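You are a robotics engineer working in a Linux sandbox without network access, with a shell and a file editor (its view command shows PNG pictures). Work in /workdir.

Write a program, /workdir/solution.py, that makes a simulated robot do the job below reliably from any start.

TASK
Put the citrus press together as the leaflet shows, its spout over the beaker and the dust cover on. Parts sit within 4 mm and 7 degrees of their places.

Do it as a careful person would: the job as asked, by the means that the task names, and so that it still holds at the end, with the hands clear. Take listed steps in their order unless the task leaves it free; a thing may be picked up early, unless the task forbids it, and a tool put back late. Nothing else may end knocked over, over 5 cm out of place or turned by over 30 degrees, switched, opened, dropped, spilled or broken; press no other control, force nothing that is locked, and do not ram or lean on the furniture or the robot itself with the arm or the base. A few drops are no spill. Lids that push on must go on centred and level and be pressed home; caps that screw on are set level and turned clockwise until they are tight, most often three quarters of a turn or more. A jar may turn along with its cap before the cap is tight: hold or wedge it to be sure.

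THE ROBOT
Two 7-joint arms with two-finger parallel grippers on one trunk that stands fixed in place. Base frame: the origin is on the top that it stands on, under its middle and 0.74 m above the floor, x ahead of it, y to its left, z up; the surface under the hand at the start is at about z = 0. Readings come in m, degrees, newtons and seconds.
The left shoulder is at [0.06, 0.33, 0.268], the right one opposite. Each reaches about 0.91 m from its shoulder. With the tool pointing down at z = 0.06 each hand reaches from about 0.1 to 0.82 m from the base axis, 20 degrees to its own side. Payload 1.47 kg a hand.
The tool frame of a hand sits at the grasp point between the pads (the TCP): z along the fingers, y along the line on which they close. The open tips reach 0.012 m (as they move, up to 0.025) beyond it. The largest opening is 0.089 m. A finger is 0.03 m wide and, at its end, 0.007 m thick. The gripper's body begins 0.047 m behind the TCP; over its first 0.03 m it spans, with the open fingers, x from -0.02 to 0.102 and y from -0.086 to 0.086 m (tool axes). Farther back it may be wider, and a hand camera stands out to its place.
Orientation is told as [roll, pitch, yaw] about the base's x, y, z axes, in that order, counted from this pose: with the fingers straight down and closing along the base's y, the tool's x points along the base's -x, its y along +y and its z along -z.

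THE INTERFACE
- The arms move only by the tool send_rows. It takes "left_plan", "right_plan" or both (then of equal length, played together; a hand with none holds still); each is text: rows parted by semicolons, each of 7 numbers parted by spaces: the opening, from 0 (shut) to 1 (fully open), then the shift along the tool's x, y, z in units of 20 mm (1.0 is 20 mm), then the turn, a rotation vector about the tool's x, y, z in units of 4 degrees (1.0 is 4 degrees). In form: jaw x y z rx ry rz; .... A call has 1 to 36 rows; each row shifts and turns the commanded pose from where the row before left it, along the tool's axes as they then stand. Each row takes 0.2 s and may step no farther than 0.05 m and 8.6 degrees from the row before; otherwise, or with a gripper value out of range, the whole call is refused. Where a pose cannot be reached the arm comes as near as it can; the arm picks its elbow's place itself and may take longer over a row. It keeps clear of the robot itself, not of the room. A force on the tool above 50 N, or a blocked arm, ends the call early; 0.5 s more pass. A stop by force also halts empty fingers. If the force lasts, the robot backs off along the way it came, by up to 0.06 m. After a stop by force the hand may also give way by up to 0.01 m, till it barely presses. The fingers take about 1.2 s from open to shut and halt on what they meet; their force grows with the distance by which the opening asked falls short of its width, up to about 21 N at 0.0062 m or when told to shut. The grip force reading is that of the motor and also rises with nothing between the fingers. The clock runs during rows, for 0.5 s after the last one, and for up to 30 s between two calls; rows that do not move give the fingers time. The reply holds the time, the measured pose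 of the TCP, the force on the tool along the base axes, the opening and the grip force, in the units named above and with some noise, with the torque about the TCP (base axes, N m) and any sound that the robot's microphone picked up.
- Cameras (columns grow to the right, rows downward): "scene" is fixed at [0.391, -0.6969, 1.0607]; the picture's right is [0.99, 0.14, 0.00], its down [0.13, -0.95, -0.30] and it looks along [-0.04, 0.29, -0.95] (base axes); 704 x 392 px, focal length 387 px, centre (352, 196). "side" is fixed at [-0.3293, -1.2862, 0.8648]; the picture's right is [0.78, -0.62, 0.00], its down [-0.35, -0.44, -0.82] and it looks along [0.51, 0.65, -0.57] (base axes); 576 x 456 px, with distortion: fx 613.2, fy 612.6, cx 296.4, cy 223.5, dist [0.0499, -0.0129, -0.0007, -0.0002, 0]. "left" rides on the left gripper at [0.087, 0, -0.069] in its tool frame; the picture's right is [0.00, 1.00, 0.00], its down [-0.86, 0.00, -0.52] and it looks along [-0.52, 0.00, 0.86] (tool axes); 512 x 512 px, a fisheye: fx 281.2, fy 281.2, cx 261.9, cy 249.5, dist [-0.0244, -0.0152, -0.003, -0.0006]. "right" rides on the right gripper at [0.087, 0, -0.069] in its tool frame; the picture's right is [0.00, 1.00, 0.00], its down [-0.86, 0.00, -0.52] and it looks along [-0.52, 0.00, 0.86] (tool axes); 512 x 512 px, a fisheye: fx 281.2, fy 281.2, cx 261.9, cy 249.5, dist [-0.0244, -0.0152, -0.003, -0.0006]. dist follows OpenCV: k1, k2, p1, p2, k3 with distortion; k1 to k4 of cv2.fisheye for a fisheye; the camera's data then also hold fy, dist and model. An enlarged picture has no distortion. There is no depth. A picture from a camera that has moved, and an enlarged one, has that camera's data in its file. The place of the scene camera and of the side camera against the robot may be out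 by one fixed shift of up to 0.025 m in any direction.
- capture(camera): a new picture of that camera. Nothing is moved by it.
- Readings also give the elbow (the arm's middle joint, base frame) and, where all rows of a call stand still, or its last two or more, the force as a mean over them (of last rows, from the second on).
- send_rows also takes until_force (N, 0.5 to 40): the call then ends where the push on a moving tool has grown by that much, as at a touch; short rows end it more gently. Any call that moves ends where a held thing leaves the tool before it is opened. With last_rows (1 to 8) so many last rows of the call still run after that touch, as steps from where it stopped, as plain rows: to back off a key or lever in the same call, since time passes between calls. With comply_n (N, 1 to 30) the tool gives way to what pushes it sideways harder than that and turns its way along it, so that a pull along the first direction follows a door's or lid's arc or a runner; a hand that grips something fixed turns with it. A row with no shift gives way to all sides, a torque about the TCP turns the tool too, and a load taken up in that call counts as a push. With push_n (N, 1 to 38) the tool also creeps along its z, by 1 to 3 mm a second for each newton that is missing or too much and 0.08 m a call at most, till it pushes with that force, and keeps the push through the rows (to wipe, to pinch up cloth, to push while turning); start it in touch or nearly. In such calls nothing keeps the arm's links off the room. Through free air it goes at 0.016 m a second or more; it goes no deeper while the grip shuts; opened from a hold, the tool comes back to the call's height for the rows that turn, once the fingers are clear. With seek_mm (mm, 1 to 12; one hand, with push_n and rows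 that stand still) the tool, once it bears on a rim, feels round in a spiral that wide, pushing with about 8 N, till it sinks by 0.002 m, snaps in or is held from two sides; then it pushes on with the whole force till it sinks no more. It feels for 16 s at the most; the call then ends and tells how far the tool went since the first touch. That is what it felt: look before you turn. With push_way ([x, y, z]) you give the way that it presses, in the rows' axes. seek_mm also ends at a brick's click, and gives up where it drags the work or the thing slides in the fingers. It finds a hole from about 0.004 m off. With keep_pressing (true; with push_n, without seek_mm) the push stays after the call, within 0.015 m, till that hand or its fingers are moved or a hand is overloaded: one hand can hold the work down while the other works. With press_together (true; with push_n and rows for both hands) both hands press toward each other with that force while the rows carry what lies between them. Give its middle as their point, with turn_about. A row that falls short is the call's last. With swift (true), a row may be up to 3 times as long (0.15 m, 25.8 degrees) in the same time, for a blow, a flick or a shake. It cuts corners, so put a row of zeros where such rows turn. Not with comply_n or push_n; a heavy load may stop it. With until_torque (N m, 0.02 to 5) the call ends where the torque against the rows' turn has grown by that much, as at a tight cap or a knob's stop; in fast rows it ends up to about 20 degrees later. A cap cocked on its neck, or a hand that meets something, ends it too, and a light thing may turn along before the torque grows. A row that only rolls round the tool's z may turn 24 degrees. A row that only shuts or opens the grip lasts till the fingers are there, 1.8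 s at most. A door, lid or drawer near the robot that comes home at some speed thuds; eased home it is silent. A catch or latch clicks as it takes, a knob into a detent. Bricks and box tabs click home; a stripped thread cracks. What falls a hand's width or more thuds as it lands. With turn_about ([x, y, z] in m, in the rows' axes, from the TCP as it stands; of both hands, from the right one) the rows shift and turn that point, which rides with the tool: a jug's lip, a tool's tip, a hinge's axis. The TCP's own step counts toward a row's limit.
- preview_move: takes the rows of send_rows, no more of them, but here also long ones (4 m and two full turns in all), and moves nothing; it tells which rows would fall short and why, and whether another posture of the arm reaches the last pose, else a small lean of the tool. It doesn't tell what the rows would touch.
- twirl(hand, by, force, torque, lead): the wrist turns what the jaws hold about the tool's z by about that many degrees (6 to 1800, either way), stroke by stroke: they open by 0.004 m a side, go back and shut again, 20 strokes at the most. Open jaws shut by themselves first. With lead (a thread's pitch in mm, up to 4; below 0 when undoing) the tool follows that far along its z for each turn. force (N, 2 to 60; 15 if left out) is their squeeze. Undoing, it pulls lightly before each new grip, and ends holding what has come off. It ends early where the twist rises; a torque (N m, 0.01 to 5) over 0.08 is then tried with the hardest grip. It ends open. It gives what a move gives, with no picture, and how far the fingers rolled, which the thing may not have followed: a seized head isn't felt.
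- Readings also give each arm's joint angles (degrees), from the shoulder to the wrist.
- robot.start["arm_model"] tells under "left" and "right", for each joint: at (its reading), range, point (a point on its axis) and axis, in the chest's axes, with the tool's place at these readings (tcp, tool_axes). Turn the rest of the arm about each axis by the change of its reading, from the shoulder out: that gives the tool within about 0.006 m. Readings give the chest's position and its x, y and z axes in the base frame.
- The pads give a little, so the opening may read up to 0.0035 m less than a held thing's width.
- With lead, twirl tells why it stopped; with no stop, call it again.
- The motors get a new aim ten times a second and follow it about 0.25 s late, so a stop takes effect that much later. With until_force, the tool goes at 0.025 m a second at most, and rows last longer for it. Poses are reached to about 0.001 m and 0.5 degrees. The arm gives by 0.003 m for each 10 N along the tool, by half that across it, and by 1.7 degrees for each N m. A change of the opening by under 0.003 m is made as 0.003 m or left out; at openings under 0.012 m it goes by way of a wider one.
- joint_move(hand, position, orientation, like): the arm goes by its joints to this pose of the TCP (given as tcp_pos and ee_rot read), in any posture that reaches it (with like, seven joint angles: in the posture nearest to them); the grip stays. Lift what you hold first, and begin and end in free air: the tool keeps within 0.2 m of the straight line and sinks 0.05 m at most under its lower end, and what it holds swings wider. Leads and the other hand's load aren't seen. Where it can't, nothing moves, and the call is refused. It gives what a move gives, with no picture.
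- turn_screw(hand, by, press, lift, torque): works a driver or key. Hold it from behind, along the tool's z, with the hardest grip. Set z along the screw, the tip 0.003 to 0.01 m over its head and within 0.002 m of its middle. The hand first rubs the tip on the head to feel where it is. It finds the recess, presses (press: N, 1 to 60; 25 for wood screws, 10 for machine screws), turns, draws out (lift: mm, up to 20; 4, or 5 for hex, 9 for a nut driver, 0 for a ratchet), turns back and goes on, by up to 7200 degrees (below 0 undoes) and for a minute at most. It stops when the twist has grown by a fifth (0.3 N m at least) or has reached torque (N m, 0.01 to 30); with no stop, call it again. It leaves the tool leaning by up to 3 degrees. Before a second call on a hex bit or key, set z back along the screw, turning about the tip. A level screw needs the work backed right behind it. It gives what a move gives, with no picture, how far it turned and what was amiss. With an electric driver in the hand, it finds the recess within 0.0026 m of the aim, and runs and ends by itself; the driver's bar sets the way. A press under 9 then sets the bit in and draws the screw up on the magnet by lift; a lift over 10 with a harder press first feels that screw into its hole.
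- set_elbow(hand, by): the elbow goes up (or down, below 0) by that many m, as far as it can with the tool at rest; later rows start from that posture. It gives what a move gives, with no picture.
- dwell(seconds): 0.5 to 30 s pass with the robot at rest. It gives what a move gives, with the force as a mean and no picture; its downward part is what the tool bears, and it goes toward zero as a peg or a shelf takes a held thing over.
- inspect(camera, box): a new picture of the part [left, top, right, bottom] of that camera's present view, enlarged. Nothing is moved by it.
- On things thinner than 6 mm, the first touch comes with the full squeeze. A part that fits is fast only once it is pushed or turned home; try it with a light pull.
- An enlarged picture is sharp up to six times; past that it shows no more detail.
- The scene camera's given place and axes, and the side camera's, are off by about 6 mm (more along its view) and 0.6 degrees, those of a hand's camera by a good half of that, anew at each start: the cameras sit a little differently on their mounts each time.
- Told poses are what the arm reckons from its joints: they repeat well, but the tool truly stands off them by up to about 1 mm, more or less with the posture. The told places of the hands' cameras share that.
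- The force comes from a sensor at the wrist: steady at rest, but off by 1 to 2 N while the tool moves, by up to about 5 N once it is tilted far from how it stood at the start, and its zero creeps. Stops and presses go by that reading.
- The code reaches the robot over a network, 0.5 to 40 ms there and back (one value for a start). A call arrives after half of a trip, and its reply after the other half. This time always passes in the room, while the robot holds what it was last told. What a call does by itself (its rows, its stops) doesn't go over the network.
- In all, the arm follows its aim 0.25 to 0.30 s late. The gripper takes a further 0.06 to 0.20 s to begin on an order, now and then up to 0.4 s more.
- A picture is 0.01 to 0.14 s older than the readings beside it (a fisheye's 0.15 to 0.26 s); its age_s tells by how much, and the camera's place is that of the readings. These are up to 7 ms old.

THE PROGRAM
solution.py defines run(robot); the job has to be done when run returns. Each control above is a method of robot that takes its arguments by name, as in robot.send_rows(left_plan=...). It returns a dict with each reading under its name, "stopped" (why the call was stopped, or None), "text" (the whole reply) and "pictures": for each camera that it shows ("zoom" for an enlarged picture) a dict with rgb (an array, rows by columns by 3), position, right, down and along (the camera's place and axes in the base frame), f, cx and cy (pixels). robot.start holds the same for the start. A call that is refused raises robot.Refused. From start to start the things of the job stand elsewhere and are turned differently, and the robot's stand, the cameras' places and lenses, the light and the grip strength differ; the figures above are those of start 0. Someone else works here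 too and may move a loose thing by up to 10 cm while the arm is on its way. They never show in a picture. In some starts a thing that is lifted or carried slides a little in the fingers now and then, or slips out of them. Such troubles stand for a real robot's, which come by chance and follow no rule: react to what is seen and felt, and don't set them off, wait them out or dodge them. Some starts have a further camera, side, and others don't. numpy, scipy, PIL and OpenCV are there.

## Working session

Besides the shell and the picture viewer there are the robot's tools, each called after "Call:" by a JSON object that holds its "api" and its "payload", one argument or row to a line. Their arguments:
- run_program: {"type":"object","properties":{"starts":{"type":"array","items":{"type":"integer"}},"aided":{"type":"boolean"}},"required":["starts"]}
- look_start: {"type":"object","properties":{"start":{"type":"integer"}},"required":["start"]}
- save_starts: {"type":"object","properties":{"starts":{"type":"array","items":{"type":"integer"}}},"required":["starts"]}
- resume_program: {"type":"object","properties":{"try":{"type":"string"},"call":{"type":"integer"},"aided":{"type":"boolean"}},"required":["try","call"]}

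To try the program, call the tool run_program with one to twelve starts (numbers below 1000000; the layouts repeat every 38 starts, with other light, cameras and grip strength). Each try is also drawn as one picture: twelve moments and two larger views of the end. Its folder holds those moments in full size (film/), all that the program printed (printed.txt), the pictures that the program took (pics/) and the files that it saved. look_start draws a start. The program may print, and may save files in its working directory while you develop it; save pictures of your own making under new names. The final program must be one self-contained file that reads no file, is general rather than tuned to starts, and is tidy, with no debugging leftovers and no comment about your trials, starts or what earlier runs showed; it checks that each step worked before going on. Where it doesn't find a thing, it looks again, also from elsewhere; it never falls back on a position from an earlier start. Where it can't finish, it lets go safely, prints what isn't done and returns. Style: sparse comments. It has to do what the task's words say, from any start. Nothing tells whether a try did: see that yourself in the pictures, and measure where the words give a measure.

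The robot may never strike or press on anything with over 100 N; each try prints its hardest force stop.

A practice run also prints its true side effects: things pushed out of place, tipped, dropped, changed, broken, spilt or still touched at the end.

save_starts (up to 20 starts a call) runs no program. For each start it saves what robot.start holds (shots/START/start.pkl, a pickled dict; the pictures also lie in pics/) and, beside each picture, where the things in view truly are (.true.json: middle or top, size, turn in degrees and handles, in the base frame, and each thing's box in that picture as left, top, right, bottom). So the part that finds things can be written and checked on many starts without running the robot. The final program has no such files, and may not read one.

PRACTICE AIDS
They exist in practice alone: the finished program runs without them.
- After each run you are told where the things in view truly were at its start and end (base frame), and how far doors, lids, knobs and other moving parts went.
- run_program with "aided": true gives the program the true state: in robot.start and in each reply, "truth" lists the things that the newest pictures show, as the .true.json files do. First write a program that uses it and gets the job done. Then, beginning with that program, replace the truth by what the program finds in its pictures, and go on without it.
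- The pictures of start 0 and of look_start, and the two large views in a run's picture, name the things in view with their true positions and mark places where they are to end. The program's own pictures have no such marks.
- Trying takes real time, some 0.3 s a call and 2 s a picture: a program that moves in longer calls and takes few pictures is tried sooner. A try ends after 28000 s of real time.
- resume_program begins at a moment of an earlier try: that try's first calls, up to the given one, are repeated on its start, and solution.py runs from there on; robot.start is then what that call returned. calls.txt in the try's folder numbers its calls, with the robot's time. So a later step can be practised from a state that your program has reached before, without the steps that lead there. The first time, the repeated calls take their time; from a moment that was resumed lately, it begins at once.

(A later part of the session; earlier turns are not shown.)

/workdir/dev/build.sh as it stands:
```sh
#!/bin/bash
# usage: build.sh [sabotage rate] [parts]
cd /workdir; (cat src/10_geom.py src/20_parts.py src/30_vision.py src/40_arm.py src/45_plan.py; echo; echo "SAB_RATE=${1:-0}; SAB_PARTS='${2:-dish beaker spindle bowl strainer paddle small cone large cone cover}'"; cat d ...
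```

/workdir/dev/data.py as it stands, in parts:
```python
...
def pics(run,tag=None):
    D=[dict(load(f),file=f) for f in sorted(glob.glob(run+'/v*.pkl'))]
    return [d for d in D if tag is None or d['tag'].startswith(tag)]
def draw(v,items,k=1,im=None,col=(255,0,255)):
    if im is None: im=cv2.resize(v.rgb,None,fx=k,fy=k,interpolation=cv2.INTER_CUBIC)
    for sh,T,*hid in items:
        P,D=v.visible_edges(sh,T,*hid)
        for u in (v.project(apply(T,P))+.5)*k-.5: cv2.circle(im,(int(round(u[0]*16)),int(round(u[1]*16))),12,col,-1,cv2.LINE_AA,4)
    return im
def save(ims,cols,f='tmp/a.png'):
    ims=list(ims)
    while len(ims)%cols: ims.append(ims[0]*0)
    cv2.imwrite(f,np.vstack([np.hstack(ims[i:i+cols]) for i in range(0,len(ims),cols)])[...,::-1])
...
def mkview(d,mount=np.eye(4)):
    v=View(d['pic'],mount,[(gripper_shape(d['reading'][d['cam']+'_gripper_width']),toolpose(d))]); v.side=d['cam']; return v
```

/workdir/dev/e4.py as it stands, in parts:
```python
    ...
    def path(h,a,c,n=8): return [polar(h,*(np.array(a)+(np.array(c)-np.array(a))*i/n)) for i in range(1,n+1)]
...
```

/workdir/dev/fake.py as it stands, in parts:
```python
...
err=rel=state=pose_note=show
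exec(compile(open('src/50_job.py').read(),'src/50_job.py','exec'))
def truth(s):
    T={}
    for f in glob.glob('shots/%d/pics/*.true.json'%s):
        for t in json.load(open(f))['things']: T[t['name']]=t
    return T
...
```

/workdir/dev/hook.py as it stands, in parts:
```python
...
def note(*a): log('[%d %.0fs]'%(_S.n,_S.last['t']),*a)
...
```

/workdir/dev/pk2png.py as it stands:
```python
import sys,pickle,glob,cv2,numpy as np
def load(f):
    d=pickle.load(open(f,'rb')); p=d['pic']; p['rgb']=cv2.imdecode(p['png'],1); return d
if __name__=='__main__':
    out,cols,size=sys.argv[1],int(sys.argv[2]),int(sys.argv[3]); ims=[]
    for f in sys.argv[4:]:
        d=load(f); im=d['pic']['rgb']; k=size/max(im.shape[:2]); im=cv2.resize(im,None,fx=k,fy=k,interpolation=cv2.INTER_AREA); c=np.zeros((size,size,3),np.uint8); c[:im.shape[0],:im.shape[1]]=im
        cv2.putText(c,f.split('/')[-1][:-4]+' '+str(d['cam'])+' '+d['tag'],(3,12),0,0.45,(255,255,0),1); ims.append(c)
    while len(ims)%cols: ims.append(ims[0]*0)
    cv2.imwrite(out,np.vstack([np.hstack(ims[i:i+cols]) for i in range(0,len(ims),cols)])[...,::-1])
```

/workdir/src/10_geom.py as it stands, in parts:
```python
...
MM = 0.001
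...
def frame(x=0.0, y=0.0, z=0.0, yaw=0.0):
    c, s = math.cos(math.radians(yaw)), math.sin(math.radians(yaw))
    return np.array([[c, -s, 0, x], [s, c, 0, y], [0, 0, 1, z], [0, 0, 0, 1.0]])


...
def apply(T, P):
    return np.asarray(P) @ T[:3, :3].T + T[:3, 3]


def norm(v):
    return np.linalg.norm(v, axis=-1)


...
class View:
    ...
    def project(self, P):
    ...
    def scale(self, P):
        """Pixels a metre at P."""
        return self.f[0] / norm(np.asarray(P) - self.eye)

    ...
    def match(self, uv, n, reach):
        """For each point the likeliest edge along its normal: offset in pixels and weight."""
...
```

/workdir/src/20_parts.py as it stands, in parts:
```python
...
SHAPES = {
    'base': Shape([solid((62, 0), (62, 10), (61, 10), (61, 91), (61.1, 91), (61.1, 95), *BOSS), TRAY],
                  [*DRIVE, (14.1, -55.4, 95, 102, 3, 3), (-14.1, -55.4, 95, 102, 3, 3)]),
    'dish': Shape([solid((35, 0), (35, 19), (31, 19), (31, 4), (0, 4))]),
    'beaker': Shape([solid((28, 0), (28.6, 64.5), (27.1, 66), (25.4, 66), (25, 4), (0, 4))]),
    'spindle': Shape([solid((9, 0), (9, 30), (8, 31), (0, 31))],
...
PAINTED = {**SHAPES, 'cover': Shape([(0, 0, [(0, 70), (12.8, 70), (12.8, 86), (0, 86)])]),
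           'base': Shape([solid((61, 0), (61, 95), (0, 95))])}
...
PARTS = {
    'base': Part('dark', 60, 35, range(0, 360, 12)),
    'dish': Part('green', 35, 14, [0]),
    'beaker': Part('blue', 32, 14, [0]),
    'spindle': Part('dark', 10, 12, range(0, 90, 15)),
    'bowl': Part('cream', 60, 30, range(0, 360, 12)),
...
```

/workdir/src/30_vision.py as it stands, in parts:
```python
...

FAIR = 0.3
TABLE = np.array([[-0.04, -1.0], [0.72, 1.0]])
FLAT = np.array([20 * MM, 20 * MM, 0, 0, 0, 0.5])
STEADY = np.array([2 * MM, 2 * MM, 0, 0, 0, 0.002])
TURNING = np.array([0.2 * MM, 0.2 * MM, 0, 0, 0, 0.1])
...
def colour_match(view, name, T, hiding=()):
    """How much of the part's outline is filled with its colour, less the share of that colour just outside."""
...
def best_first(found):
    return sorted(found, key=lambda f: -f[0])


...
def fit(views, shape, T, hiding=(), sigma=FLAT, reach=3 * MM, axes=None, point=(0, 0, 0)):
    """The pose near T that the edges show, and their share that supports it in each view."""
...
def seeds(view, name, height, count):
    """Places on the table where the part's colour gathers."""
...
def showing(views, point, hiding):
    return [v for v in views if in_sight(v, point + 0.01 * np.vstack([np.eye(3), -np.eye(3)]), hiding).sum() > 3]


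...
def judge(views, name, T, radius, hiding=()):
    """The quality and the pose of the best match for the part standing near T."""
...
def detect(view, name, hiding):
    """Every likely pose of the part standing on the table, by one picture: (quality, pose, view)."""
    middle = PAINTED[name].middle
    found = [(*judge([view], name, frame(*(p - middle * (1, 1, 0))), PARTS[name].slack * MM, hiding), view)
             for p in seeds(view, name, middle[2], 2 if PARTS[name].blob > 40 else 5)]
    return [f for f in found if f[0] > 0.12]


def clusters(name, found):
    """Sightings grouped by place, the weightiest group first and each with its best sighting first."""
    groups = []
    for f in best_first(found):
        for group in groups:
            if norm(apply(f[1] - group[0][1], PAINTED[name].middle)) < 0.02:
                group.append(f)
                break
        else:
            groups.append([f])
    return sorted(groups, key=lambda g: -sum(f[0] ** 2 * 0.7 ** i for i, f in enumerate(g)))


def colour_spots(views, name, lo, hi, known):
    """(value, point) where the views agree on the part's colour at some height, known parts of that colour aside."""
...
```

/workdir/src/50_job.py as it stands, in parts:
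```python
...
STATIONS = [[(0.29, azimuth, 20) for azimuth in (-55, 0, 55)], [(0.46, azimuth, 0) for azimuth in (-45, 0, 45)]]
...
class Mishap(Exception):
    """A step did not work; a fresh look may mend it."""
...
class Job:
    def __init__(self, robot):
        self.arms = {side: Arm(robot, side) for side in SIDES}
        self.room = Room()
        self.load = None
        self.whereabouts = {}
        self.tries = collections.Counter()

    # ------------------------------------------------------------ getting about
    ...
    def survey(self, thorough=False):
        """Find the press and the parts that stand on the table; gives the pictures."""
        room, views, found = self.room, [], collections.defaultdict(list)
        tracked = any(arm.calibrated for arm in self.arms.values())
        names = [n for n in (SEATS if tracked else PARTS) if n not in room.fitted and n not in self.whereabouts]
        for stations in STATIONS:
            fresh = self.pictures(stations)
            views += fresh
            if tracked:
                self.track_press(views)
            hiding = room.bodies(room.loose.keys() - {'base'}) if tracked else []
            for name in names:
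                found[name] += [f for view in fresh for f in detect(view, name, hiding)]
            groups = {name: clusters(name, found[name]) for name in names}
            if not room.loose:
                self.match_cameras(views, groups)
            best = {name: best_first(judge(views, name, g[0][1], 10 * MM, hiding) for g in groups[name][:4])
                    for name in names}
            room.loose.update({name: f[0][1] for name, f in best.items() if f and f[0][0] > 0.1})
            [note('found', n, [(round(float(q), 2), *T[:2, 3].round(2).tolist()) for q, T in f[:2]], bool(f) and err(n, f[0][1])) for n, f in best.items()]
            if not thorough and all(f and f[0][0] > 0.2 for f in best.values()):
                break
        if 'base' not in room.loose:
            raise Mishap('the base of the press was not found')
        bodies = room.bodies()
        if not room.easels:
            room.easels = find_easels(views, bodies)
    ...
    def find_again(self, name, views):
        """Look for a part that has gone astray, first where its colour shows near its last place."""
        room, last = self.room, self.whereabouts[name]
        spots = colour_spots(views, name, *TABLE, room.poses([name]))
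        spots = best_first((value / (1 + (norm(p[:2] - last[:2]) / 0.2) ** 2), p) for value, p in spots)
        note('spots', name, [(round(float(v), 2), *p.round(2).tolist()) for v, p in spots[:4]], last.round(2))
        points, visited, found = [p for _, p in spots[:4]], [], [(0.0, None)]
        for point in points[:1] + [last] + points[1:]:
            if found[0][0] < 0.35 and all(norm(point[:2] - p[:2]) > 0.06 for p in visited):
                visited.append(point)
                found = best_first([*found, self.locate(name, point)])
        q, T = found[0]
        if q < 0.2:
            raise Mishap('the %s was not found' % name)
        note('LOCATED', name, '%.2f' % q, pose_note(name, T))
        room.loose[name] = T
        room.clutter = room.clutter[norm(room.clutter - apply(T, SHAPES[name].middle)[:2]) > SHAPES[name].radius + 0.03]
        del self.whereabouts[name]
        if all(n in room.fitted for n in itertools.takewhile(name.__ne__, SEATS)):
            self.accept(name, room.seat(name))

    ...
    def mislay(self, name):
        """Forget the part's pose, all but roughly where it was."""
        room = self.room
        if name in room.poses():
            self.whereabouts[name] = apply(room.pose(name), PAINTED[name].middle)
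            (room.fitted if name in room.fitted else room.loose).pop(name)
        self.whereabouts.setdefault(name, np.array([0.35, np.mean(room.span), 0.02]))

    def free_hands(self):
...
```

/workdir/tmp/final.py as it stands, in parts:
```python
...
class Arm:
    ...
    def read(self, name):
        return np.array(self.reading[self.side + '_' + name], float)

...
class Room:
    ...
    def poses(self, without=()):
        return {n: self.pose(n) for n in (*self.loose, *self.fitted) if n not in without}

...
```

```bash
cd /workdir && python3 - <<'E'
import re,glob,ast,collections
import numpy as np
R=collections.defaultdict(list)
for f in sorted(glob.glob('runs/0[123]*/log.txt')):
    for l in open(f):
        m=re.match(r'\[(\d+) \S+ found ([a-z ]+) (\[\(.*\)\])',l)
        if m:
            c=ast.literal_eval(m[3])
            far=len(c)>1 and np.hypot(c[0][1]-c[1][1],c[0][2]-c[1][2])>0.04
            R[m[2]].append((c[1][0]/max(c[0][0],1e-3) if far else 0,c,f[5:-8],m[1]))
for n,v in R.items():
    q=[x[1][0][0] for x in v]
    print(n,len(v),'best min/5%%/med %.2f %.2f %.2f'%(min(q),np.percentile(q,5),np.median(q)))
    seen=set()
    for x in sorted(v,key=lambda x:-x[0]):
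        if x[0]>0.6 and x[2] not in seen and len(seen)<6: seen.add(x[2]); print('    %.2f'%x[0],*x[1:])
E
cat dev/data.py; cat dev/t_detect.py; ls shots | wc -l
```

```text
base 77 best min/5%/med 0.30 0.32 0.38
dish 77 best min/5%/med 0.10 0.19 0.45
    0.90 [(0.1, 0.42, -0.37), (0.09, 0.39, 0.14)] 016_start13 290
beaker 103 best min/5%/med 0.22 0.27 0.39
spindle 111 best min/5%/med 0.20 0.28 0.40
    0.82 [(0.22, 0.12, -0.25), (0.18, 0.2, -0.97)] 018_start11 24
    0.67 [(0.27, 0.12, -0.25), (0.18, 0.2, -0.97)] 016_start11 24
    0.65 [(0.26, 0.12, -0.25), (0.17, 0.2, -0.97)] 015_start11 24
    0.63 [(0.38, 0.21, 0.31), (0.24, 0.48, 0.37)] 019_start43 81
    0.63 [(0.27, 0.38, -0.19), (0.17, -0.01, -0.58)] 020_start38 128
    0.62 [(0.34, 0.24, -0.02), (0.21, 0.46, 0.31)] 020_start42 24
bowl 120 best min/5%/med 0.14 0.34 0.45
strainer 130 best min/5%/med 0.04 0.18 0.35
    1.00 [(0.04, 0.23, 0.25), (0.04, 0.07, -0.3)] 036_start117 26
paddle 138 best min/5%/med 0.24 0.32 0.40
small cone 141 best min/5%/med 0.21 0.24 0.32
    0.86 [(0.22, 0.18, -0.17), (0.19, 0.44, 0.51)] 019_start46 24
    0.76 [(0.21, 0.21, -0.29), (0.16, 0.44, 0.52)] 019_start48 24
    0.75 [(0.24, 0.14, -0.21), (0.18, 0.44, 0.51)] 021_start79 444
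    0.71 [(0.24, 0.18, -0.18), (0.17, 0.44, 0.52)] 036_start122 26
    0.68 [(0.25, 0.22, -0.26), (0.17, 0.44, 0.62)] 020_start50 24
    0.68 [(0.28, 0.24, 0.13), (0.19, 0.44, 0.62)] 020_start56 150
large cone 147 best min/5%/med 0.21 0.27 0.34
    0.93 [(0.3, 0.15, 0.08), (0.28, 0.25, 0.71)] 021_start77 82
    0.88 [(0.32, 0.15, 0.08), (0.28, 0.25, 0.71)] 019_start39 24
    0.88 [(0.24, 0.25, 0.71), (0.21, 0.15, 0.08)] 036_start115 253
    0.87 [(0.3, 0.23, -0.28), (0.26, 0.44, 1.02)] 018_start11 44
    0.82 [(0.33, 0.25, -0.22), (0.27, 0.25, 0.71)] 023_start81 26
    0.77 [(0.3, 0.25, -0.22), (0.23, 0.25, 0.71)] 021_start81 24
cover 172 best min/5%/med 0.29 0.30 0.37
import sys,glob,pickle,os,time
sys.path.insert(0,'dev')
for f in sorted(glob.glob('src/[1234]*.py')): exec(compile(open(f).read(),f,'exec'))
from pk2png import load
np.set_printoptions(precision=3,suppress=True,linewidth=200)
N={'citrus press base':'base','drip dish':'dish','juice beaker':'beaker','drive spindle':'spindle','spouted juice bowl':'bowl','pulp strainer':'strainer','pulp paddle':'paddle','small reamer cone':'small cone','large reamer cone':'large cone','dust cover':'cover'}
def tpose(t):
    return frame(*t['centre'][:2],t['foot_top_z'][0],t['yaw'])@frame(0,{'citrus press base':.04,'spouted juice bowl':.019}.get(t['name'],0))
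def pics(run,tag=None):
    D=[dict(load(f),file=f) for f in sorted(glob.glob(run+'/v*.pkl'))]
    return [d for d in D if tag is None or d['tag'].startswith(tag)]
def draw(v,items,k=1,im=None,col=(255,0,255)):
    if im is None: im=cv2.resize(v.rgb,None,fx=k,fy=k,interpolation=cv2.INTER_CUBIC)
    for sh,T,*hid in items:
        P,D=v.visible_edges(sh,T,*hid)
        for u in (v.project(apply(T,P))+.5)*k-.5: cv2.circle(im,(int(round(u[0]*16)),int(round(u[1]*16))),12,col,-1,cv2.LINE_AA,4)
    return im
def save(ims,cols,f='tmp/a.png'):
    ims=list(ims)
    while len(ims)%cols: ims.append(ims[0]*0)
    cv2.imwrite(f,np.vstack([np.hstack(ims[i:i+cols]) for i in range(0,len(ims),cols)])[...,::-1])
def toolpose(d):
    r=d['reading']; s=d['cam']; T=frame(*r[s+'_tcp_pos']); T[:3,:3]=Rotation.from_euler('xyz',r[s+'_ee_rot'],degrees=True).as_matrix()@np.diag([-1.,1,-1]); return T
def mkview(d,mount=np.eye(4)):
    v=View(d['pic'],mount,[(gripper_shape(d['reading'][d['cam']+'_gripper_width']),toolpose(d))]); v.side=d['cam']; return v
exec(open('dev/data.py').read())
for run in sys.argv[1:]:
    D=pics(run,'survey')[:6]; tr={N[n]:tpose(t) for n,t in D[-1]['truth'].items() if n in N}; V=[mkview(d) for d in D]; t0=time.time(); out=[]; res={}
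    G={name:clusters(name,[f for v in V for f in detect(v,name)]) for name in PARTS}; t1=time.time()
    sure={n:g[0] for n,g in G.items() if g and len(g[0])>1 and n!='base'}
    M,P=calibrate([(f[2],n) for n,g in sure.items() for f in g],{n:g[0][1] for n,g in sure.items()})
    for v in V: v.set_mount(M[v.side])
    t2=time.time()
    for name in PARTS:
        R=ranked(V,name,G[name])+[(0,np.eye(4))]*2; w,T=R[0]; res[name]=T
        e=norm(T[:2,3]-tr[name][:2,3])*1000; per={'base':360,'bowl':360,'paddle':180,'spindle':90}.get(name)
        out.append('%s %.2f/%.2f e%.1f%s%s'%(name[:5],w,R[1][0],e,' y%.0f'%wrap(yaw_of(T)-yaw_of(tr[name]),per) if per else '',' !!' if not 0<=e<12 else ''))
    print(run[-2:],'%.0f+%.0f+%.0fs'%(t1-t0,t2-t1,time.time()-t2),' | '.join(out))
    print('    ',*[(m[:3,3]*1000).round(1).tolist()+Rotation.from_matrix(m[:3,:3]).as_rotvec(degrees=True).round(2).tolist() for m in M.values()])
20
```

```bash
cd /workdir && cat dev/pk2png.py; grep -n "^\[2[35][0-9] " runs/036_start115/log.txt | cut -c1-150 | head; ls runs/036_start115/v02[2-6]*.pkl | tr '\n' ' '; cat dev/final.py; cat dev/fake2.py | head -80
```

```text
import sys,pickle,glob,cv2,numpy as np
def load(f):
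    d=pickle.load(open(f,'rb')); p=d['pic']; p['rgb']=cv2.imdecode(p['png'],1); return d
if __name__=='__main__':
    out,cols,size=sys.argv[1],int(sys.argv[2]),int(sys.argv[3]); ims=[]
    for f in sys.argv[4:]:
        d=load(f); im=d['pic']['rgb']; k=size/max(im.shape[:2]); im=cv2.resize(im,None,fx=k,fy=k,interpolation=cv2.INTER_AREA); c=np.zeros((size,size,3),np.uint8); c[:im.shape[0],:im.shape[1]]=im
        cv2.putText(c,f.split('/')[-1][:-4]+' '+str(d['cam'])+' '+d['tag'],(3,12),0,0.45,(255,255,0),1); ims.append(c)
    while len(ims)%cols: ims.append(ims[0]*0)
    cv2.imwrite(out,np.vstack([np.hstack(ims[i:i+cols]) for i in range(0,len(ims),cols)])[...,::-1])
93:[253 435s] track [0.43 0.37 0.44 0.38] [0.43 0.37 0.44 0.38] (-1.1 1.0 0.0|0.0 0.0 -0.0) 
94:[253 435s] found paddle [(0.4, 0.38, -0.25), (0.02, 0.45, 0.59)] 
95:[253 435s] found small cone [(0.3, 0.31, -0.12), (0.18, 0.44, 0.62)] 
96:[253 435s] found large cone [(0.24, 0.25, 0.71), (0.21, 0.15, 0.08)] 
97:[253 435s] found cover [(0.34, 0.45, -0.1)] 
98:[253 435s] spots strainer [(0.29, 0.34, 0.27, 0.01), (0.18, 0.36, 0.11, 0.11), (0.13, 0.49, 0.14, 0.09), (0.11, 0.11, 0.3, 0.01)] [0.37 0.21 0.02]
runs/036_start115/v0221.pkl runs/036_start115/v0225.pkl runs/036_start115/v0236.pkl runs/036_start115/v0239.pkl runs/036_start115/v0242.pkl runs/036_start115/v0247.pkl runs/036_start115/v0250.pkl runs/036_start115/v0253.pkl runs/036_start115/v0260.pkl runs/036_start115/v0263.pkl runs/036_start115/v0266.pkl import re,glob,sys,subprocess
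src=''.join(open(f).read() for f in sorted(glob.glob('/workdir/src/*.py')))
L=[l for l in src.split('\n') if not re.match(r'\s*(\[?note\(|tag\(|watch\(|robot = spy\()',l)]
ind=lambda l: len(l)-len(l.lstrip())
L=[l for l,n in zip(L,L[1:]+['']) if not (l.strip()=='else:' and (not n.strip() or ind(n)<=ind(l)))]
s='\n'.join(L).replace('touched = arm.feel','arm.feel')
out=sys.argv[1] if len(sys.argv)>1 else '/workdir/solution.py'
open(out,'w').write(s)
compile(s,out,'exec')
print(len(L),'lines'); subprocess.run([sys.executable,'/workdir/dev/lint.py',out])
import sys
args=sys.argv[1:]; sys.argv=sys.argv[:1]
exec(open('dev/fake.py').read().split("if __name__")[0])
import re
def lying(seed):
    def change(R):
        rng=np.random.default_rng(seed)
        for name,tilt in (('beaker',90),('spindle',90),('small cone',114),('large cone',112),('dish',20),('strainer',25),('bowl',20),('cover',25),('paddle',15)):
            T=frame(*R.loose[name][:2,3],0,rng.uniform(0,360))@turn('y',tilt)@frame(yaw=rng.uniform(0,360))
            m=apply(T,SHAPES[name].middle); T=frame(*(R.loose[name][:2,3]-m[:2]))@T
            R.loose[name]=lifted(T,-apply(T,SHAPES[name].points)[:,2].min())
    return change
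for a in args:
    k=int(a); t0=time.time(); ok,job=play(k%20,lying(k))
    print(k,'ok' if ok else 'FAIL','%.0fs'%(time.time()-t0),' '.join(re.sub(r'WAY (\w\w)[a-z ]* (\S+) (.)\w+ (\S+) \d+ (.).*',lambda m:'%s:%s%s%s%s'%(m[1],m[3].upper(),m[2],'/'+m[4] if m[4]!='0' else '','>' if m[5]=='[' else ''),l) for l in LOG if l.startswith('WAY') and '[' in l)[:260])
    for l in [l for l in LOG if l.startswith(('MISHAP','preview','FAILED','NOTE'))][:3]: print('    ',l)
```

```bash
cd /workdir && grep "found strainer" runs/036_start117/log.txt; cat > dev/e14.py <<'E'
exec(open('dev/data.py').read())
D=[load('runs/036_start115/v%04d.pkl'%k) for k in (236,239,242,247,250,253)]
V=[mkview(d) for d in D]; ims=[]
name='large cone'
for xy in ((0.151,0.076),(0.25,0.71)):
    q,T=judge(V,name,frame(*xy),10*MM); vs=showing(V,apply(T,PAINTED[name].middle),())
    T2,s=fit(vs,SHAPES[name],T)
    print(xy,q,s,[round(colour_match(v,name,T),2) for v in vs],[round(v.scale(T[:3,3])) for v in vs])
    for v in (vs+vs+vs)[:3]:
        im=draw(v,[(SHAPES[name],T)],4); u=(v.project(apply(T,SHAPES[name].middle))*4).astype(int)
        im=cv2.copyMakeBorder(im,200,200,200,200,0); ims.append(im[u[1]:u[1]+400,u[0]:u[0]+400])
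save(ims,3)
E
python3 dev/e14.py
```

```text
[26 32s] found strainer [(0.04, 0.23, 0.25), (0.04, 0.07, -0.3)] 
[46 89s] found strainer [(0.21, 0.22, 0.29), (0.03, 0.23, 0.25)] 
(0.151, 0.076) 0.2411198122252985 [0.156 0.406 0.2  ] [np.float64(0.82), np.float64(0.86), np.float64(0.74)] [599, 581, 423]
(0.25, 0.71) 0.1469819603437034 [0.043 0.365] [np.float64(0.38), np.float64(0.66)] [461, 605]
```

View /workdir/tmp/a.png

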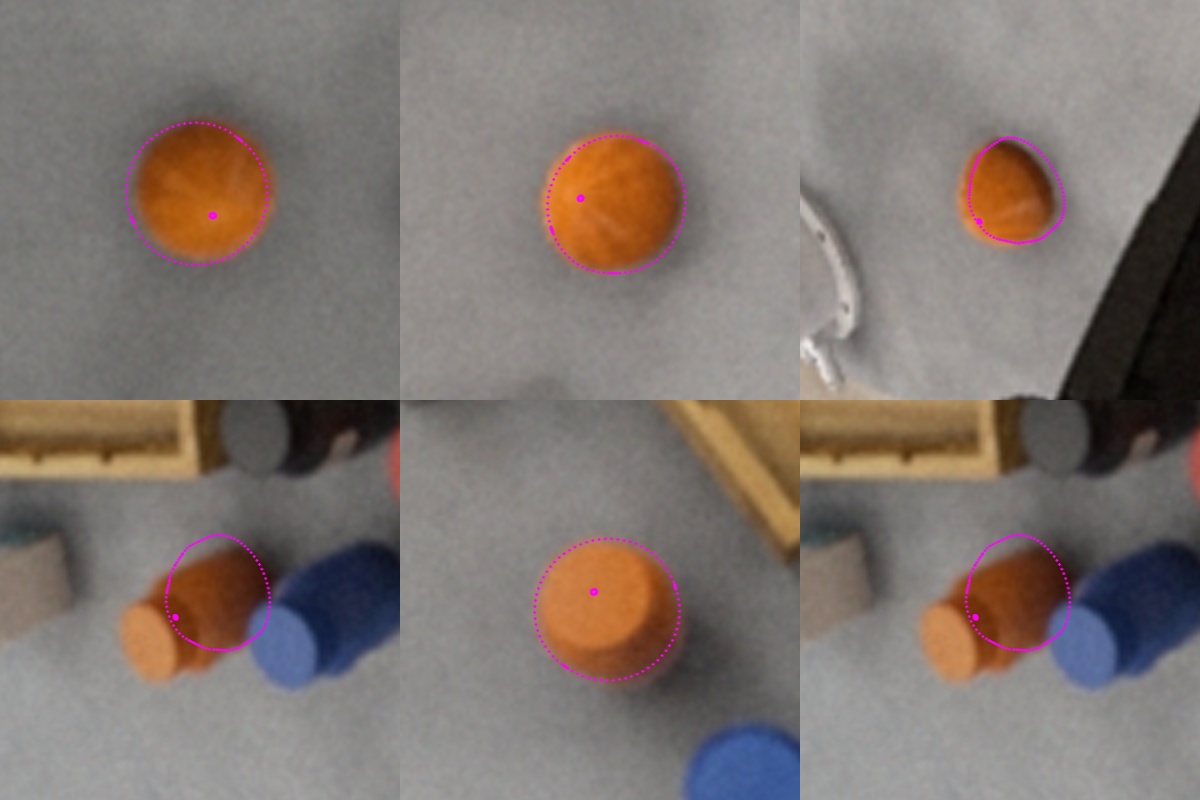

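```bash
cd /workdir && cat > dev/e14.py <<'E'
exec(open('dev/data.py').read())
D=pics('runs/036_start117','survey')[:12]
V=[mkview(d) for d in D]; ims=[]
name='strainer'; T=frame(0.217,0.291)
vs=showing(V,apply(T,PAINTED[name].middle),())
for v in vs[:6]:
    q,U=judge([v],name,T,12*MM); s=fit([v],SHAPES[name],U)[1]
    print(V.index(v),v.side,'q %.2f'%q,s,'col %.2f'%colour_match(v,name,U),round(v.scale(T[:3,3])),[p[:2].round(2).tolist() for p in seeds(v,name,0.015,5)])
    im=draw(v,[(SHAPES[name],U)],3); u=(v.project(apply(T,SHAPES[name].middle))*3).astype(int)
    im=cv2.copyMakeBorder(im,200,200,200,200,0); ims.append(im[u[1]:u[1]+400,u[0]:u[0]+400])
save(ims,3)
D=[d for d in pics('runs/036_start115','survey') if 371<int(d['file'][-8:-4])<=394]
V=[mkview(d) for d in D]
print([(round(float(v),2),*p.round(2).tolist()) for v,p in colour_spots(V,'large cone',*TABLE,{})[:8]])
E
python3 dev/e14.py
```

```text
0 left q 0.19 [0.369] col 0.34 542 [[-0.04, -0.34], [0.21, 0.33], [-0.04, 0.32], [0.64, 0.78], [0.11, -0.29]]
1 left q 0.30 [0.456] col 0.42 568 [[-0.04, -0.34], [0.12, -0.28], [0.28, 0.86], [0.27, 0.74], [0.45, 0.91]]
2 left q 0.27 [0.418] col 0.52 502 [[0.57, -0.04], [0.44, 0.9], [0.22, 0.33], [0.65, 0.67], [0.72, 0.79]]
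3 right q 0.28 [0.41] col 0.48 495 [[0.46, 0.21], [-0.04, 0.33], [0.22, 0.33], [0.57, -0.67], [0.63, -0.44]]
4 right q 0.25 [0.397] col 0.40 355 [[0.45, 0.24], [0.24, 0.25], [-0.04, 0.34], [0.12, -0.34], [0.06, 0.26]]
6 right q 0.23 [0.346] col 0.49 520 [[0.2, 0.32], [0.64, -0.67], [0.52, -0.91], [-0.04, -0.86], [0.46, 0.21]]
[(0.51, 0.15, 0.08, 0.02), (0.4, 0.26, 0.7, 0.04), (0.32, 0.43, 0.93, 0.01), (0.31, 0.37, 0.92, 0.02), (0.23, 0.55, 0.66, 0.03), (0.18, 0.34, 1.0, 0.05), (0.15, 0.41, 0.79, 0.12), (0.15, 0.39, 0.75, 0.15)]
```

View /workdir/tmp/a.png

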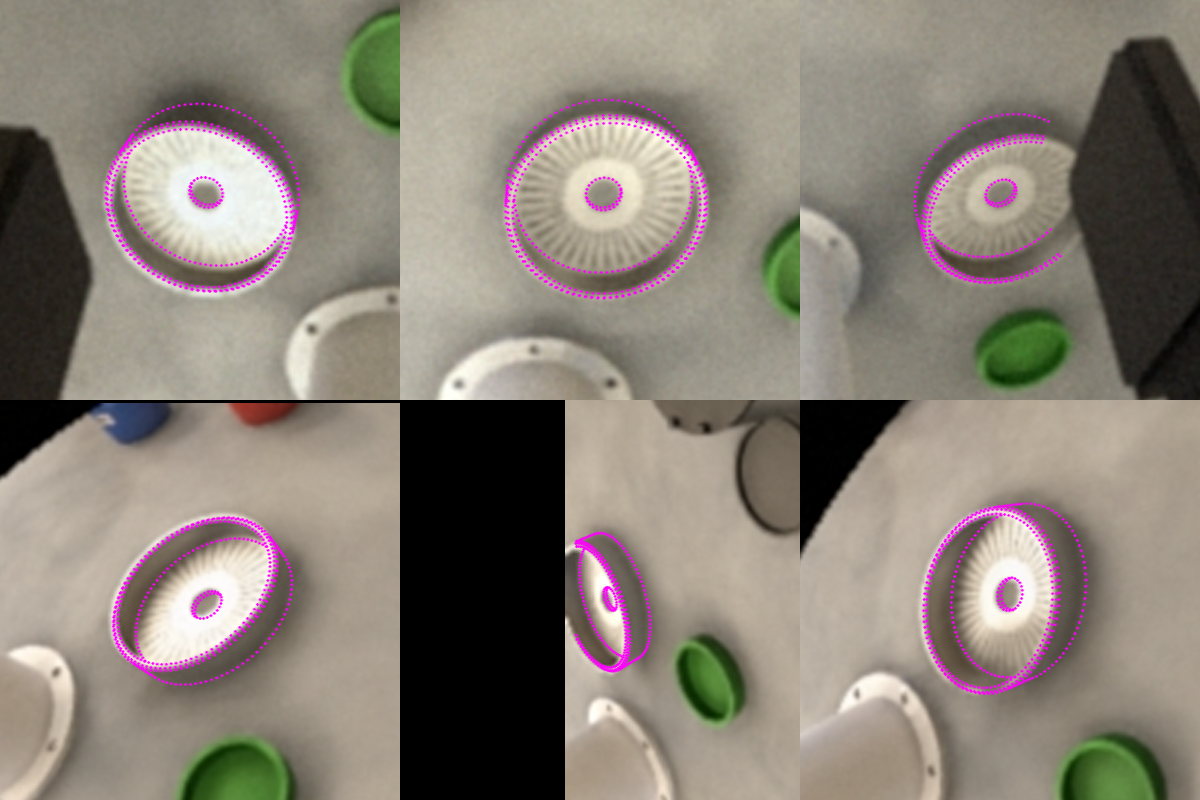

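```bash
cd /workdir && cat > dev/e15.py <<'E'
exec(open('dev/data.py').read())
import re,ast
from multiprocessing import Pool
cv2.setNumThreads(1)
def job(run):
    try: L=open(run+'/log.txt').read()
    except: return None
    first=L.split('WAY')[0]; truth={}
    for n,c in re.findall(r'found ([a-z ]+) (\[\(.*\)\])',first):
        c=ast.literal_eval(c)[0]; truth[n]=np.array(c[1:])
    fs=sorted(glob.glob(run+'/v*.pkl'))[:9]
    D=[d for d in map(load,fs) if d['tag'].startswith('survey')][:6]
    if len(D)<6 or len(truth)<10: return None
    V=[mkview(d) for d in D]; out={}
    for name in PARTS:
        old=PARTS[name]; o=[]
        for k in (1,1.5):
            PARTS[name]=old._replace(slack=old.slack*k)
            F=[f for v in V for f in detect(v,name,[])]
            o.append(sum(norm(f[1][:2,3]-truth[name])<0.02 for f in F))
        PARTS[name]=old; out[name]=o
    return run,out
runs={}
for r in sorted(glob.glob('runs/0*')):
    if os.path.exists(r+'/v0009.pkl') or os.path.exists(r+'/v0007.pkl'): runs[r.split('start')[1]]=r
print(len(runs))
with Pool(2) as p: R=[r for r in p.map(job,list(runs.values())) if r]
for name in PARTS:
    A=np.array([r[1][name] for r in R]); print(name,len(A),'mean',A.mean(0),'hist',[np.bincount(A[:,k],minlength=4)[:4].tolist() for k in (0,1)])
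E
OMP_NUM_THREADS=1 OPENBLAS_NUM_THREADS=1 timeout 570 python3 dev/e15.py
```

```text
41
```

```bash
cd /workdir && sed -i "s/    for name in PARTS:\n        old/XX/; s/for name in PARTS:/for name in ('strainer','bowl','base'):/" dev/e15.py && (OMP_NUM_THREADS=1 OPENBLAS_NUM_THREADS=1 timeout 560 python3 dev/e15.py)
```

```text
41
strainer 40 mean [2.425 2.625] hist [[0, 6, 18, 11], [0, 5, 16, 10]]
bowl 40 mean [4.325 4.25 ] hist [[0, 0, 0, 11], [0, 0, 0, 13]]
base 40 mean [3.575 4.075] hist [[0, 1, 2, 11], [0, 0, 1, 11]]
```

```bash
cd /workdir && python3 - <<'E'
p='src/30_vision.py'; s=open(p).read()
s=s.replace("seeds(view, name, middle[2], 2 if PARTS[name].blob > 40 else 5)]","seeds(view, name, middle[2], 2 if name in ('base', 'bowl') else 5)]")
open(p,'w').write(s)
E
sed -i "s/for name in ('strainer','bowl','base'):/for name in ('strainer','dish','cover','large cone','small cone','beaker'):/" dev/e15.py && (OMP_NUM_THREADS=1 OPENBLAS_NUM_THREADS=1 timeout 570 python3 dev/e15.py)
```

```text
41
strainer 40 mean [3.55 3.8 ] hist [[0, 0, 5, 13], [0, 0, 4, 10]]
dish 40 mean [4.125 4.175] hist [[0, 0, 1, 5], [0, 0, 0, 6]]
cover 40 mean [3.675 3.65 ] hist [[0, 1, 3, 9], [0, 1, 3, 10]]
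large cone 40 mean [3.325 3.5  ] hist [[0, 2, 5, 14], [0, 1, 5, 11]]
small cone 40 mean [4.125 4.075] hist [[0, 0, 1, 2], [0, 0, 2, 2]]
beaker 40 mean [2.925 3.125] hist [[0, 1, 9, 22], [0, 1, 7, 18]]
```

```bash
cd /workdir && grep -n "nearness\|searched" src/*.py; python3 - <<'E'
def sub(p,a,b):
    s=open(p).read()
    if b in s: print('already',p); return
    assert s.count(a)==1,(p,a,s.count(a)); open(p,'w').write(s.replace(a,b))
V='src/30_vision.py'; J='src/50_job.py'
sub(V,"""    middle = PAINTED[name].middle
    found = [(*judge([view], name, frame(*(p - middle * (1, 1, 0))), PARTS[name].slack * MM, hiding), view)
""","""    middle, radius = PAINTED[name].middle, 1.5 * PARTS[name].slack * MM
    found = [(*judge([view], name, frame(*(p - middle * (1, 1, 0))), radius, hiding), view)
""")
sub(V,"""def clusters(name, found):
""","""def nearness(point, expected, spread):
    return 1 / (1 + (norm(point[:2] - expected[:2]) / spread) ** 2)


def likeliest(views, name, groups, hiding, last):
    \"\"\"(quality, pose), best first; what lies far from the last pose, or else from the robot's front, counts less.\"\"\"
    expected = (AHEAD, 0.8) if last is None else (last[:3, 3], 0.2)
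    found = (judge(views, name, group[0][1], 10 * MM, hiding) for group in groups[:4])
    return best_first((q * nearness(T[:3, 3], *expected), T) for q, T in found)


def clusters(name, found):
""")
sub(V,"""TABLE = np.array([[-0.04, -1.0], [0.72, 1.0]])
""","""TABLE = np.array([[-0.04, -1.0], [0.72, 1.0]])
AHEAD = np.array([0.3, 0, 0.02])
""")
sub(J,"""        self.whereabouts = {}
        self.tries""","""        self.whereabouts = {}
        self.searched = collections.defaultdict(list)
        self.tries""")
sub(J,"""        for stations in STATIONS:
            fresh""","""        before = dict(room.loose) if tracked else {}
        for stations in STATIONS:
            fresh""")
sub(J,"""            best = {name: best_first(judge(views, name, g[0][1], 10 * MM, hiding) for g in groups[name][:4])
                    for name in names}
""","""            best = {name: likeliest(views, name, groups[name], hiding, before.get(name)) for name in names}
""")
sub(J,"""        \"\"\"Look for a part that has gone astray, first where its colour shows near its last place.\"\"\"
        room, last = self.room, self.whereabouts[name]
        spots = colour_spots(views, name, *TABLE, room.poses([name]))
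        spots = best_first((value / (1 + (norm(p[:2] - last[:2]) / 0.2) ** 2), p) for value, p in spots)
""","""        \"\"\"Look for a part where its colour shows: near its last place, and farther off with each search in vain.\"\"\"
        room, last, searched = self.room, self.whereabouts[name], self.searched[name]

        def promise(value, point):
            misses = sum(norm(point[:2] - p[:2]) < 0.06 for p in searched)
            return value * nearness(point, last, 0.2 + 0.1 * len(searched)) * 0.4 ** misses

        spots = best_first((promise(*s), s[1]) for s in colour_spots(views, name, *TABLE, room.poses([name])))
""")
sub(J,"""        if q < 0.2:
            raise Mishap('the %s was not found' % name)
        note('LOC""","""        if q < 0.2:
            searched += visited
            raise Mishap('the %s was not found' % name)
        note('LOC""")
sub(J,"""        del self.whereabouts[name]
""","""        del self.whereabouts[name], self.searched[name]
""")
sub(J,"""        self.whereabouts.setdefault(name, np.array([0.35, np.mean(room.span), 0.02]))
""","""        self.whereabouts.setdefault(name, AHEAD)
""")
E
python3 dev/final.py tmp/t.py; grep -n "def find_again" -A32 src/50_job.py
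```

```text
1921 lines
240:    def find_again(self, name, views):
241-        """Look for a part where its colour shows: near its last place, and farther off with each search in vain."""
242-        room, last, searched = self.room, self.whereabouts[name], self.searched[name]
243-
244-        def promise(value, point):
245-            misses = sum(norm(point[:2] - p[:2]) < 0.06 for p in searched)
246-            return value * nearness(point, last, 0.2 + 0.1 * len(searched)) * 0.4 ** misses
247-
248-        spots = best_first((promise(*s), s[1]) for s in colour_spots(views, name, *TABLE, room.poses([name])))
249-        note('spots', name, [(round(float(v), 2), *p.round(2).tolist()) for v, p in spots[:4]], last.round(2))
250-        points, visited, found = [p for _, p in spots[:4]], [], [(0.0, None)]
251-        for point in points[:1] + [last] + points[1:]:
252-            if found[0][0] < 0.35 and all(norm(point[:2] - p[:2]) > 0.06 for p in visited):
253-                visited.append(point)
254-                found = best_first([*found, self.locate(name, point)])
255-        q, T = found[0]
256-        if q < 0.2:
257-            searched += visited
258-            raise Mishap('the %s was not found' % name)
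259-        note('LOCATED', name, '%.2f' % q, pose_note(name, T))
260-        room.loose[name] = T
261-        room.clutter = room.clutter[norm(room.clutter - apply(T, SHAPES[name].middle)[:2]) > SHAPES[name].radius + 0.03]
262-        del self.whereabouts[name], self.searched[name]
263-        if all(n in room.fitted for n in itertools.takewhile(name.__ne__, SEATS)):
264-            self.accept(name, room.seat(name))
265-
266-    def look_at(self, arm, name, radius, swing):
267-        T, shape, hiding = self.room.loose[name], SHAPES[name], self.room.bodies([name])
268-        tag('look ' + name)
269-        view = arm.close_up(apply(T, shape.points), radius + 0.006)
270-        yaws = range(-swing, swing + 1, 3) if len(PARTS[name].yaws) > 1 or tilt_of(T) > 30 else (0,)
271-        U, support = refind(view, shape, T, hiding, radius, yaws)
272-        U, key = fit_turn(view, name, U, hiding) if stands(T) else (U, 1)
```

```bash
cd /workdir && cat runs/*/log.txt | grep LOCATED | sed -E 's/^\[[^]]*\] LOCATED //' | awk '{for(i=1;i<=NF;i++) if ($i ~ /^0\.[0-9]+$/) {print $i, $0; break}}' | sort -n | cut -c6-150 | awk 'NR<=16{print} END{print NR}'
```

```text
cover 0.21 at [509.  65. 125.] z55.8..185.0 tilt 77 TRUE [0.218, -0.079, 0.042] z[-0.036, 0.12] tilt 146 yaw -41.0
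cover 0.25 at [311.  80. 261.] z216.2..318.5 tilt 165 TRUE [0.218, -0.079, 0.042] z[-0.036, 0.12] tilt 146 yaw -41.0
cover 0.29 at [218. -80.  42.] z-0.2..111.9 tilt 147 TRUE [0.218, -0.079, 0.042] z[-0.036, 0.12] tilt 146 yaw -41.0
cover 0.31 at [218. -79.  42.] z-0.3..111.8 tilt 147 TRUE [0.218, -0.079, 0.042] z[-0.036, 0.12] tilt 146 yaw -41.0
cover 0.31 at [218. -80.  42.] z-0.1..112.0 tilt 146 TRUE [0.218, -0.079, 0.042] z[-0.036, 0.12] tilt 146 yaw -41.0
spindle 0.43 at [531. 239.   8.] z-1.1..17.1 tilt 90 TRUE [0.53, 0.238, 0.009] z[-0.001, 0.019] tilt 90 yaw -134.0
cover 0.45 at [ 418. -137.   43.] z0.0..86.0 tilt 0 TRUE [0.419, -0.137, 0.043] z[0.0, 0.086] tilt 0 yaw 173.0
strainer 0.45 at [354. 266.  15.] z0.0..30.0 tilt 0
beaker 0.48 at [321.  40.  44.] z11.0..77.4 tilt 0 TRUE [0.322, 0.04, 0.043] z[0.01, 0.076] tilt 0 yaw -13.0
spindle 0.48 at [ 499. -216.    9.] z-0.3..18.0 tilt 91 TRUE [0.498, -0.215, 0.009] z[0.0, 0.018] tilt 90 yaw -39.0
cover 0.49 at [ 149. -561.   43.] z0.0..86.0 tilt 0 TRUE [0.149, -0.561, 0.043] z[0.0, 0.086] tilt 0 yaw -179.0
large cone 0.49 at [ 273. -281.   24.] z0.0..48.0 tilt 0 TRUE [0.273, -0.282, 0.024] z[0.0, 0.048] tilt 0 yaw -22.0
large cone 0.50 at [ 417. -321.   24.] z0.0..48.0 tilt 0 TRUE [0.417, -0.32, 0.024] z[0.0, 0.048] tilt 0 yaw -45.0
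large cone 0.52 at [452. 183.  24.] z0.0..48.0 tilt 0 TRUE [0.452, 0.183, 0.024] z[0.0, 0.048] tilt 0 yaw -48.0
bowl 0.53 at [406.  29. 123.] z103.2..146.0 tilt 3 TRUE [0.405, 0.029, 0.121] z[0.094, 0.148] tilt 3 yaw -94.0
cover 0.53 at [ 385. -120.   43.] z0.0..86.0 tilt 0 TRUE [0.386, -0.122, 0.043] z[0.0, 0.086] tilt 0 yaw -87.0
63
```

```bash
cd /workdir && python3 - <<'E'
def sub(p,a,b):
    s=open(p).read()
    assert s.count(a)==1,(p,a,s.count(a)); open(p,'w').write(s.replace(a,b))
J='src/50_job.py'
sub(J,"""        if q < 0.2:
            searched += visited
            raise""","""        if q < SURE:
            searched += visited
        if q < 0.26:
            raise""")
sub(J,"del self.whereabouts[name], self.searched[name]","del self.whereabouts[name]")
sub(J,"if found[0][0] < 0.35 and all(","if found[0][0] < SURE and all(")
sub('src/30_vision.py',"FAIR = 0.3\n","FAIR, SURE = 0.3, 0.35\n")
E
dev/build.sh 0; cat >> solution.py <<'E'

_bring = Job.bring
_FALSE = {'large cone': (0.25, 0.71), 'small cone': (0.44, 0.62)}
def _b(self, name, aside=False):
    if name in _FALSE:
        self.room.loose[name] = frame(*_FALSE.pop(name)); note('NOTE PLANTED', name)
    return _bring(self, name, aside)
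Job.bring = _b
E
```

```text
2041 solution.py
```

Call:
{"api": "run_program", "payload": {
  "starts": [115,81]
}}

```text
start 115: the program ran to its end; ended at 1205 s after 634 calls; force stops 0; side effects: none; picture: runs/037_start115/film.png
truly, at the start (base frame, m): citrus press base middle [0.388, 0.099, 0.057], turned -96.0 degrees; drip dish middle [0.255, 0.222, 0.01], turned -92.0 degrees; juice beaker middle [0.096, -0.081, 0.033], turned -68.0 degrees; drive spindle middle [0.268, -0.244, 0.027], turned 83.0 degrees; spouted juice bowl middle [0.508, 0.265, 0.023], turned -82.0 degrees; pulp strainer middle [0.217, 0.367, 0.015], turned -126.0 degrees; pulp paddle middle [0.38, -0.254, 0.006], turned -173.0 degrees; small reamer cone middle [0.309, -0.121, 0.019], turned -18.0 degrees; large reamer cone middle [0.151, 0.076, 0.024], turned -92.0 degrees; dust cover middle [0.445, -0.1, 0.043], turned -94.0 degrees; leaflet middle [0.64, -0.148, 0.133], turned -90.0 degrees; oregano pot middle [0.425, 0.53, 0.043], turned -85.0 degrees; paprika pot middle [0.335, 0.53, 0.043], turned -82.0 degrees
truly, at the end (base frame, m): citrus press base middle [0.388, 0.099, 0.057], turned -96.0 degrees; drip dish middle [0.326, 0.105, 0.016], turned -25.0 degrees; juice beaker middle [0.327, 0.107, 0.043], turned 91.0 degrees; drive spindle middle [0.428, 0.095, 0.129], turned 173.0 degrees; spouted juice bowl middle [0.409, 0.097, 0.118], turned -96.0 degrees; pulp strainer middle [0.428, 0.094, 0.141], turned 151.0 degrees; pulp paddle middle [0.428, 0.095, 0.14], turned -97.0 degrees; small reamer cone middle [0.428, 0.095, 0.165], turned -9.0 degrees; large reamer cone middle [0.428, 0.096, 0.173], turned 0.0 degrees; dust cover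 middle [0.429, 0.094, 0.183], turned -85.0 degrees; brown mailer right front ear middle [0.021, -0.809, 0.002], turned to -0.0 degrees (shut 90.0, open 0.0); brown mailer front wall middle [0.02, -0.7, 0.002], turned to 0.0 degrees (shut 90.0, open 0.0); brown mailer right wall top middle [0.103, -0.851, 0.002], turned to 0.0 degrees (shut 90.0, open 0.0); brown mailer right outer wall middle [0.103, -0.818, 0.002], turned to -0.0 degrees (shut 90.0, open 0.0); leaflet middle [0.64, -0.148, 0.133], turned -90.0 degrees; brown mailer right inner wall middle [0.103, -0.883, 0.002], turned to 0.0 degrees (shut 90.0, open 0.0)
truly, parts that move: brown mailer front wall turns from 90 (shut) to 0 (open) degrees: 0 at the start, 0 to 0 on the way, 0 at the end; brown mailer right outer wall turns from 90 (shut) to 0 (open) degrees: -0 at the start, -0 to -0 on the way, -0 at the end; brown mailer left back ear turns from 90 (shut) to 0 (open) degrees: 0 at the start, 0 to 0 on the way, 0 at the end; brown mailer left lid wing turns from 90 (shut) to 0 (open) degrees: 0 at the start, 0 to 0 on the way, 0 at the end; brown mailer left outer wall turns from 90 (shut) to 0 (open) degrees: -0 at the start, -0 to -0 on the way, -0 at the end; brown mailer left inner wall turns from 90 (shut) to 0 (open) degrees: 0 at the start, 0 to 0 on the way, 0 at the end; brown mailer back wall turns from 90 (shut) to 0 (open) degrees: -0 at the start, -0 to -0 on the way, -0 at the end; brown mailer left wall top turns from 90 (shut) to 0 (open) degrees: 0 at the start, 0 to 0 on the way, 0 at the end
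Looking again: no hand can take the small cone.
Looking again: no hand can take the small cone.
Looking again: no hand can take the small cone.
Looking again: no hand can take the large cone.
Looking again: the large cone was not found.

start 81: the program ran to its end; ended at 1669 s after 810 calls; force stops 0; side effects: none; picture: runs/037_start81/film.png
truly, at the start (base frame, m): citrus press base middle [0.361, 0.139, 0.057], turned 122.0 degrees; drip dish middle [0.169, 0.078, 0.01], turned 178.0 degrees; juice beaker middle [0.303, -0.099, 0.033], turned 169.0 degrees; drive spindle middle [0.208, 0.313, 0.027], turned 98.0 degrees; spouted juice bowl middle [0.5, 0.361, 0.023], turned 78.0 degrees; pulp strainer middle [0.295, 0.357, 0.015], turned -92.0 degrees; pulp paddle middle [0.355, -0.315, 0.006], turned 179.0 degrees; small reamer cone middle [0.197, -0.026, 0.019], turned -58.0 degrees; large reamer cone middle [0.254, -0.218, 0.024], turned -19.0 degrees; dust cover middle [0.435, -0.099, 0.043], turned -64.0 degrees; leaflet middle [0.634, -0.17, 0.133], turned -90.0 degrees
truly, at the end (base frame, m): citrus press base middle [0.361, 0.139, 0.057], turned 122.0 degrees; drip dish middle [0.414, 0.172, 0.016], turned 105.0 degrees; juice beaker middle [0.415, 0.173, 0.043], turned -175.0 degrees; drive spindle middle [0.328, 0.118, 0.129], turned 32.0 degrees; spouted juice bowl middle [0.343, 0.129, 0.118], turned 122.0 degrees; pulp strainer middle [0.328, 0.117, 0.141], turned -77.0 degrees; pulp paddle middle [0.328, 0.118, 0.14], turned -59.0 degrees; small reamer cone middle [0.328, 0.118, 0.165], turned -148.0 degrees; large reamer cone middle [0.328, 0.118, 0.173], turned 7.0 degrees; dust cover middle [0.328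, 0.118, 0.183], turned -32.0 degrees
truly, parts that move: brown mailer front wall turns from 90 (shut) to 0 (open) degrees: 0 at the start, 0 to 0 on the way, 0 at the end; brown mailer right outer wall turns from 90 (shut) to 0 (open) degrees: -0 at the start, -0 to -0 on the way, -0 at the end; brown mailer left back ear turns from 90 (shut) to 0 (open) degrees: 0 at the start, 0 to 0 on the way, 0 at the end; brown mailer left lid wing turns from 90 (shut) to 0 (open) degrees: 0 at the start, 0 to 0 on the way, 0 at the end; brown mailer left outer wall turns from 90 (shut) to 0 (open) degrees: -0 at the start, -0 to -0 on the way, -0 at the end; brown mailer left wall top turns from 90 (shut) to 0 (open) degrees: 0 at the start, 0 to 0 on the way, 0 at the end; brown mailer left inner wall turns from 90 (shut) to 0 (open) degrees: 0 at the start, 0 to 0 on the way, 0 at the end; brown mailer right front ear turns from 90 (shut) to 0 (open) degrees: -0 at the start, -0 to -0 on the way, -0 at the end
Looking again: no hand can take the small cone.
Looking again: no hand can take the small cone.
Looking again: no hand can take the small cone.
Looking again: no hand can take the small cone.
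Looking again: no hand can take the large cone.
Looking again: the large cone was not found.
Looking again: the cover slipped out of the fingers.
```

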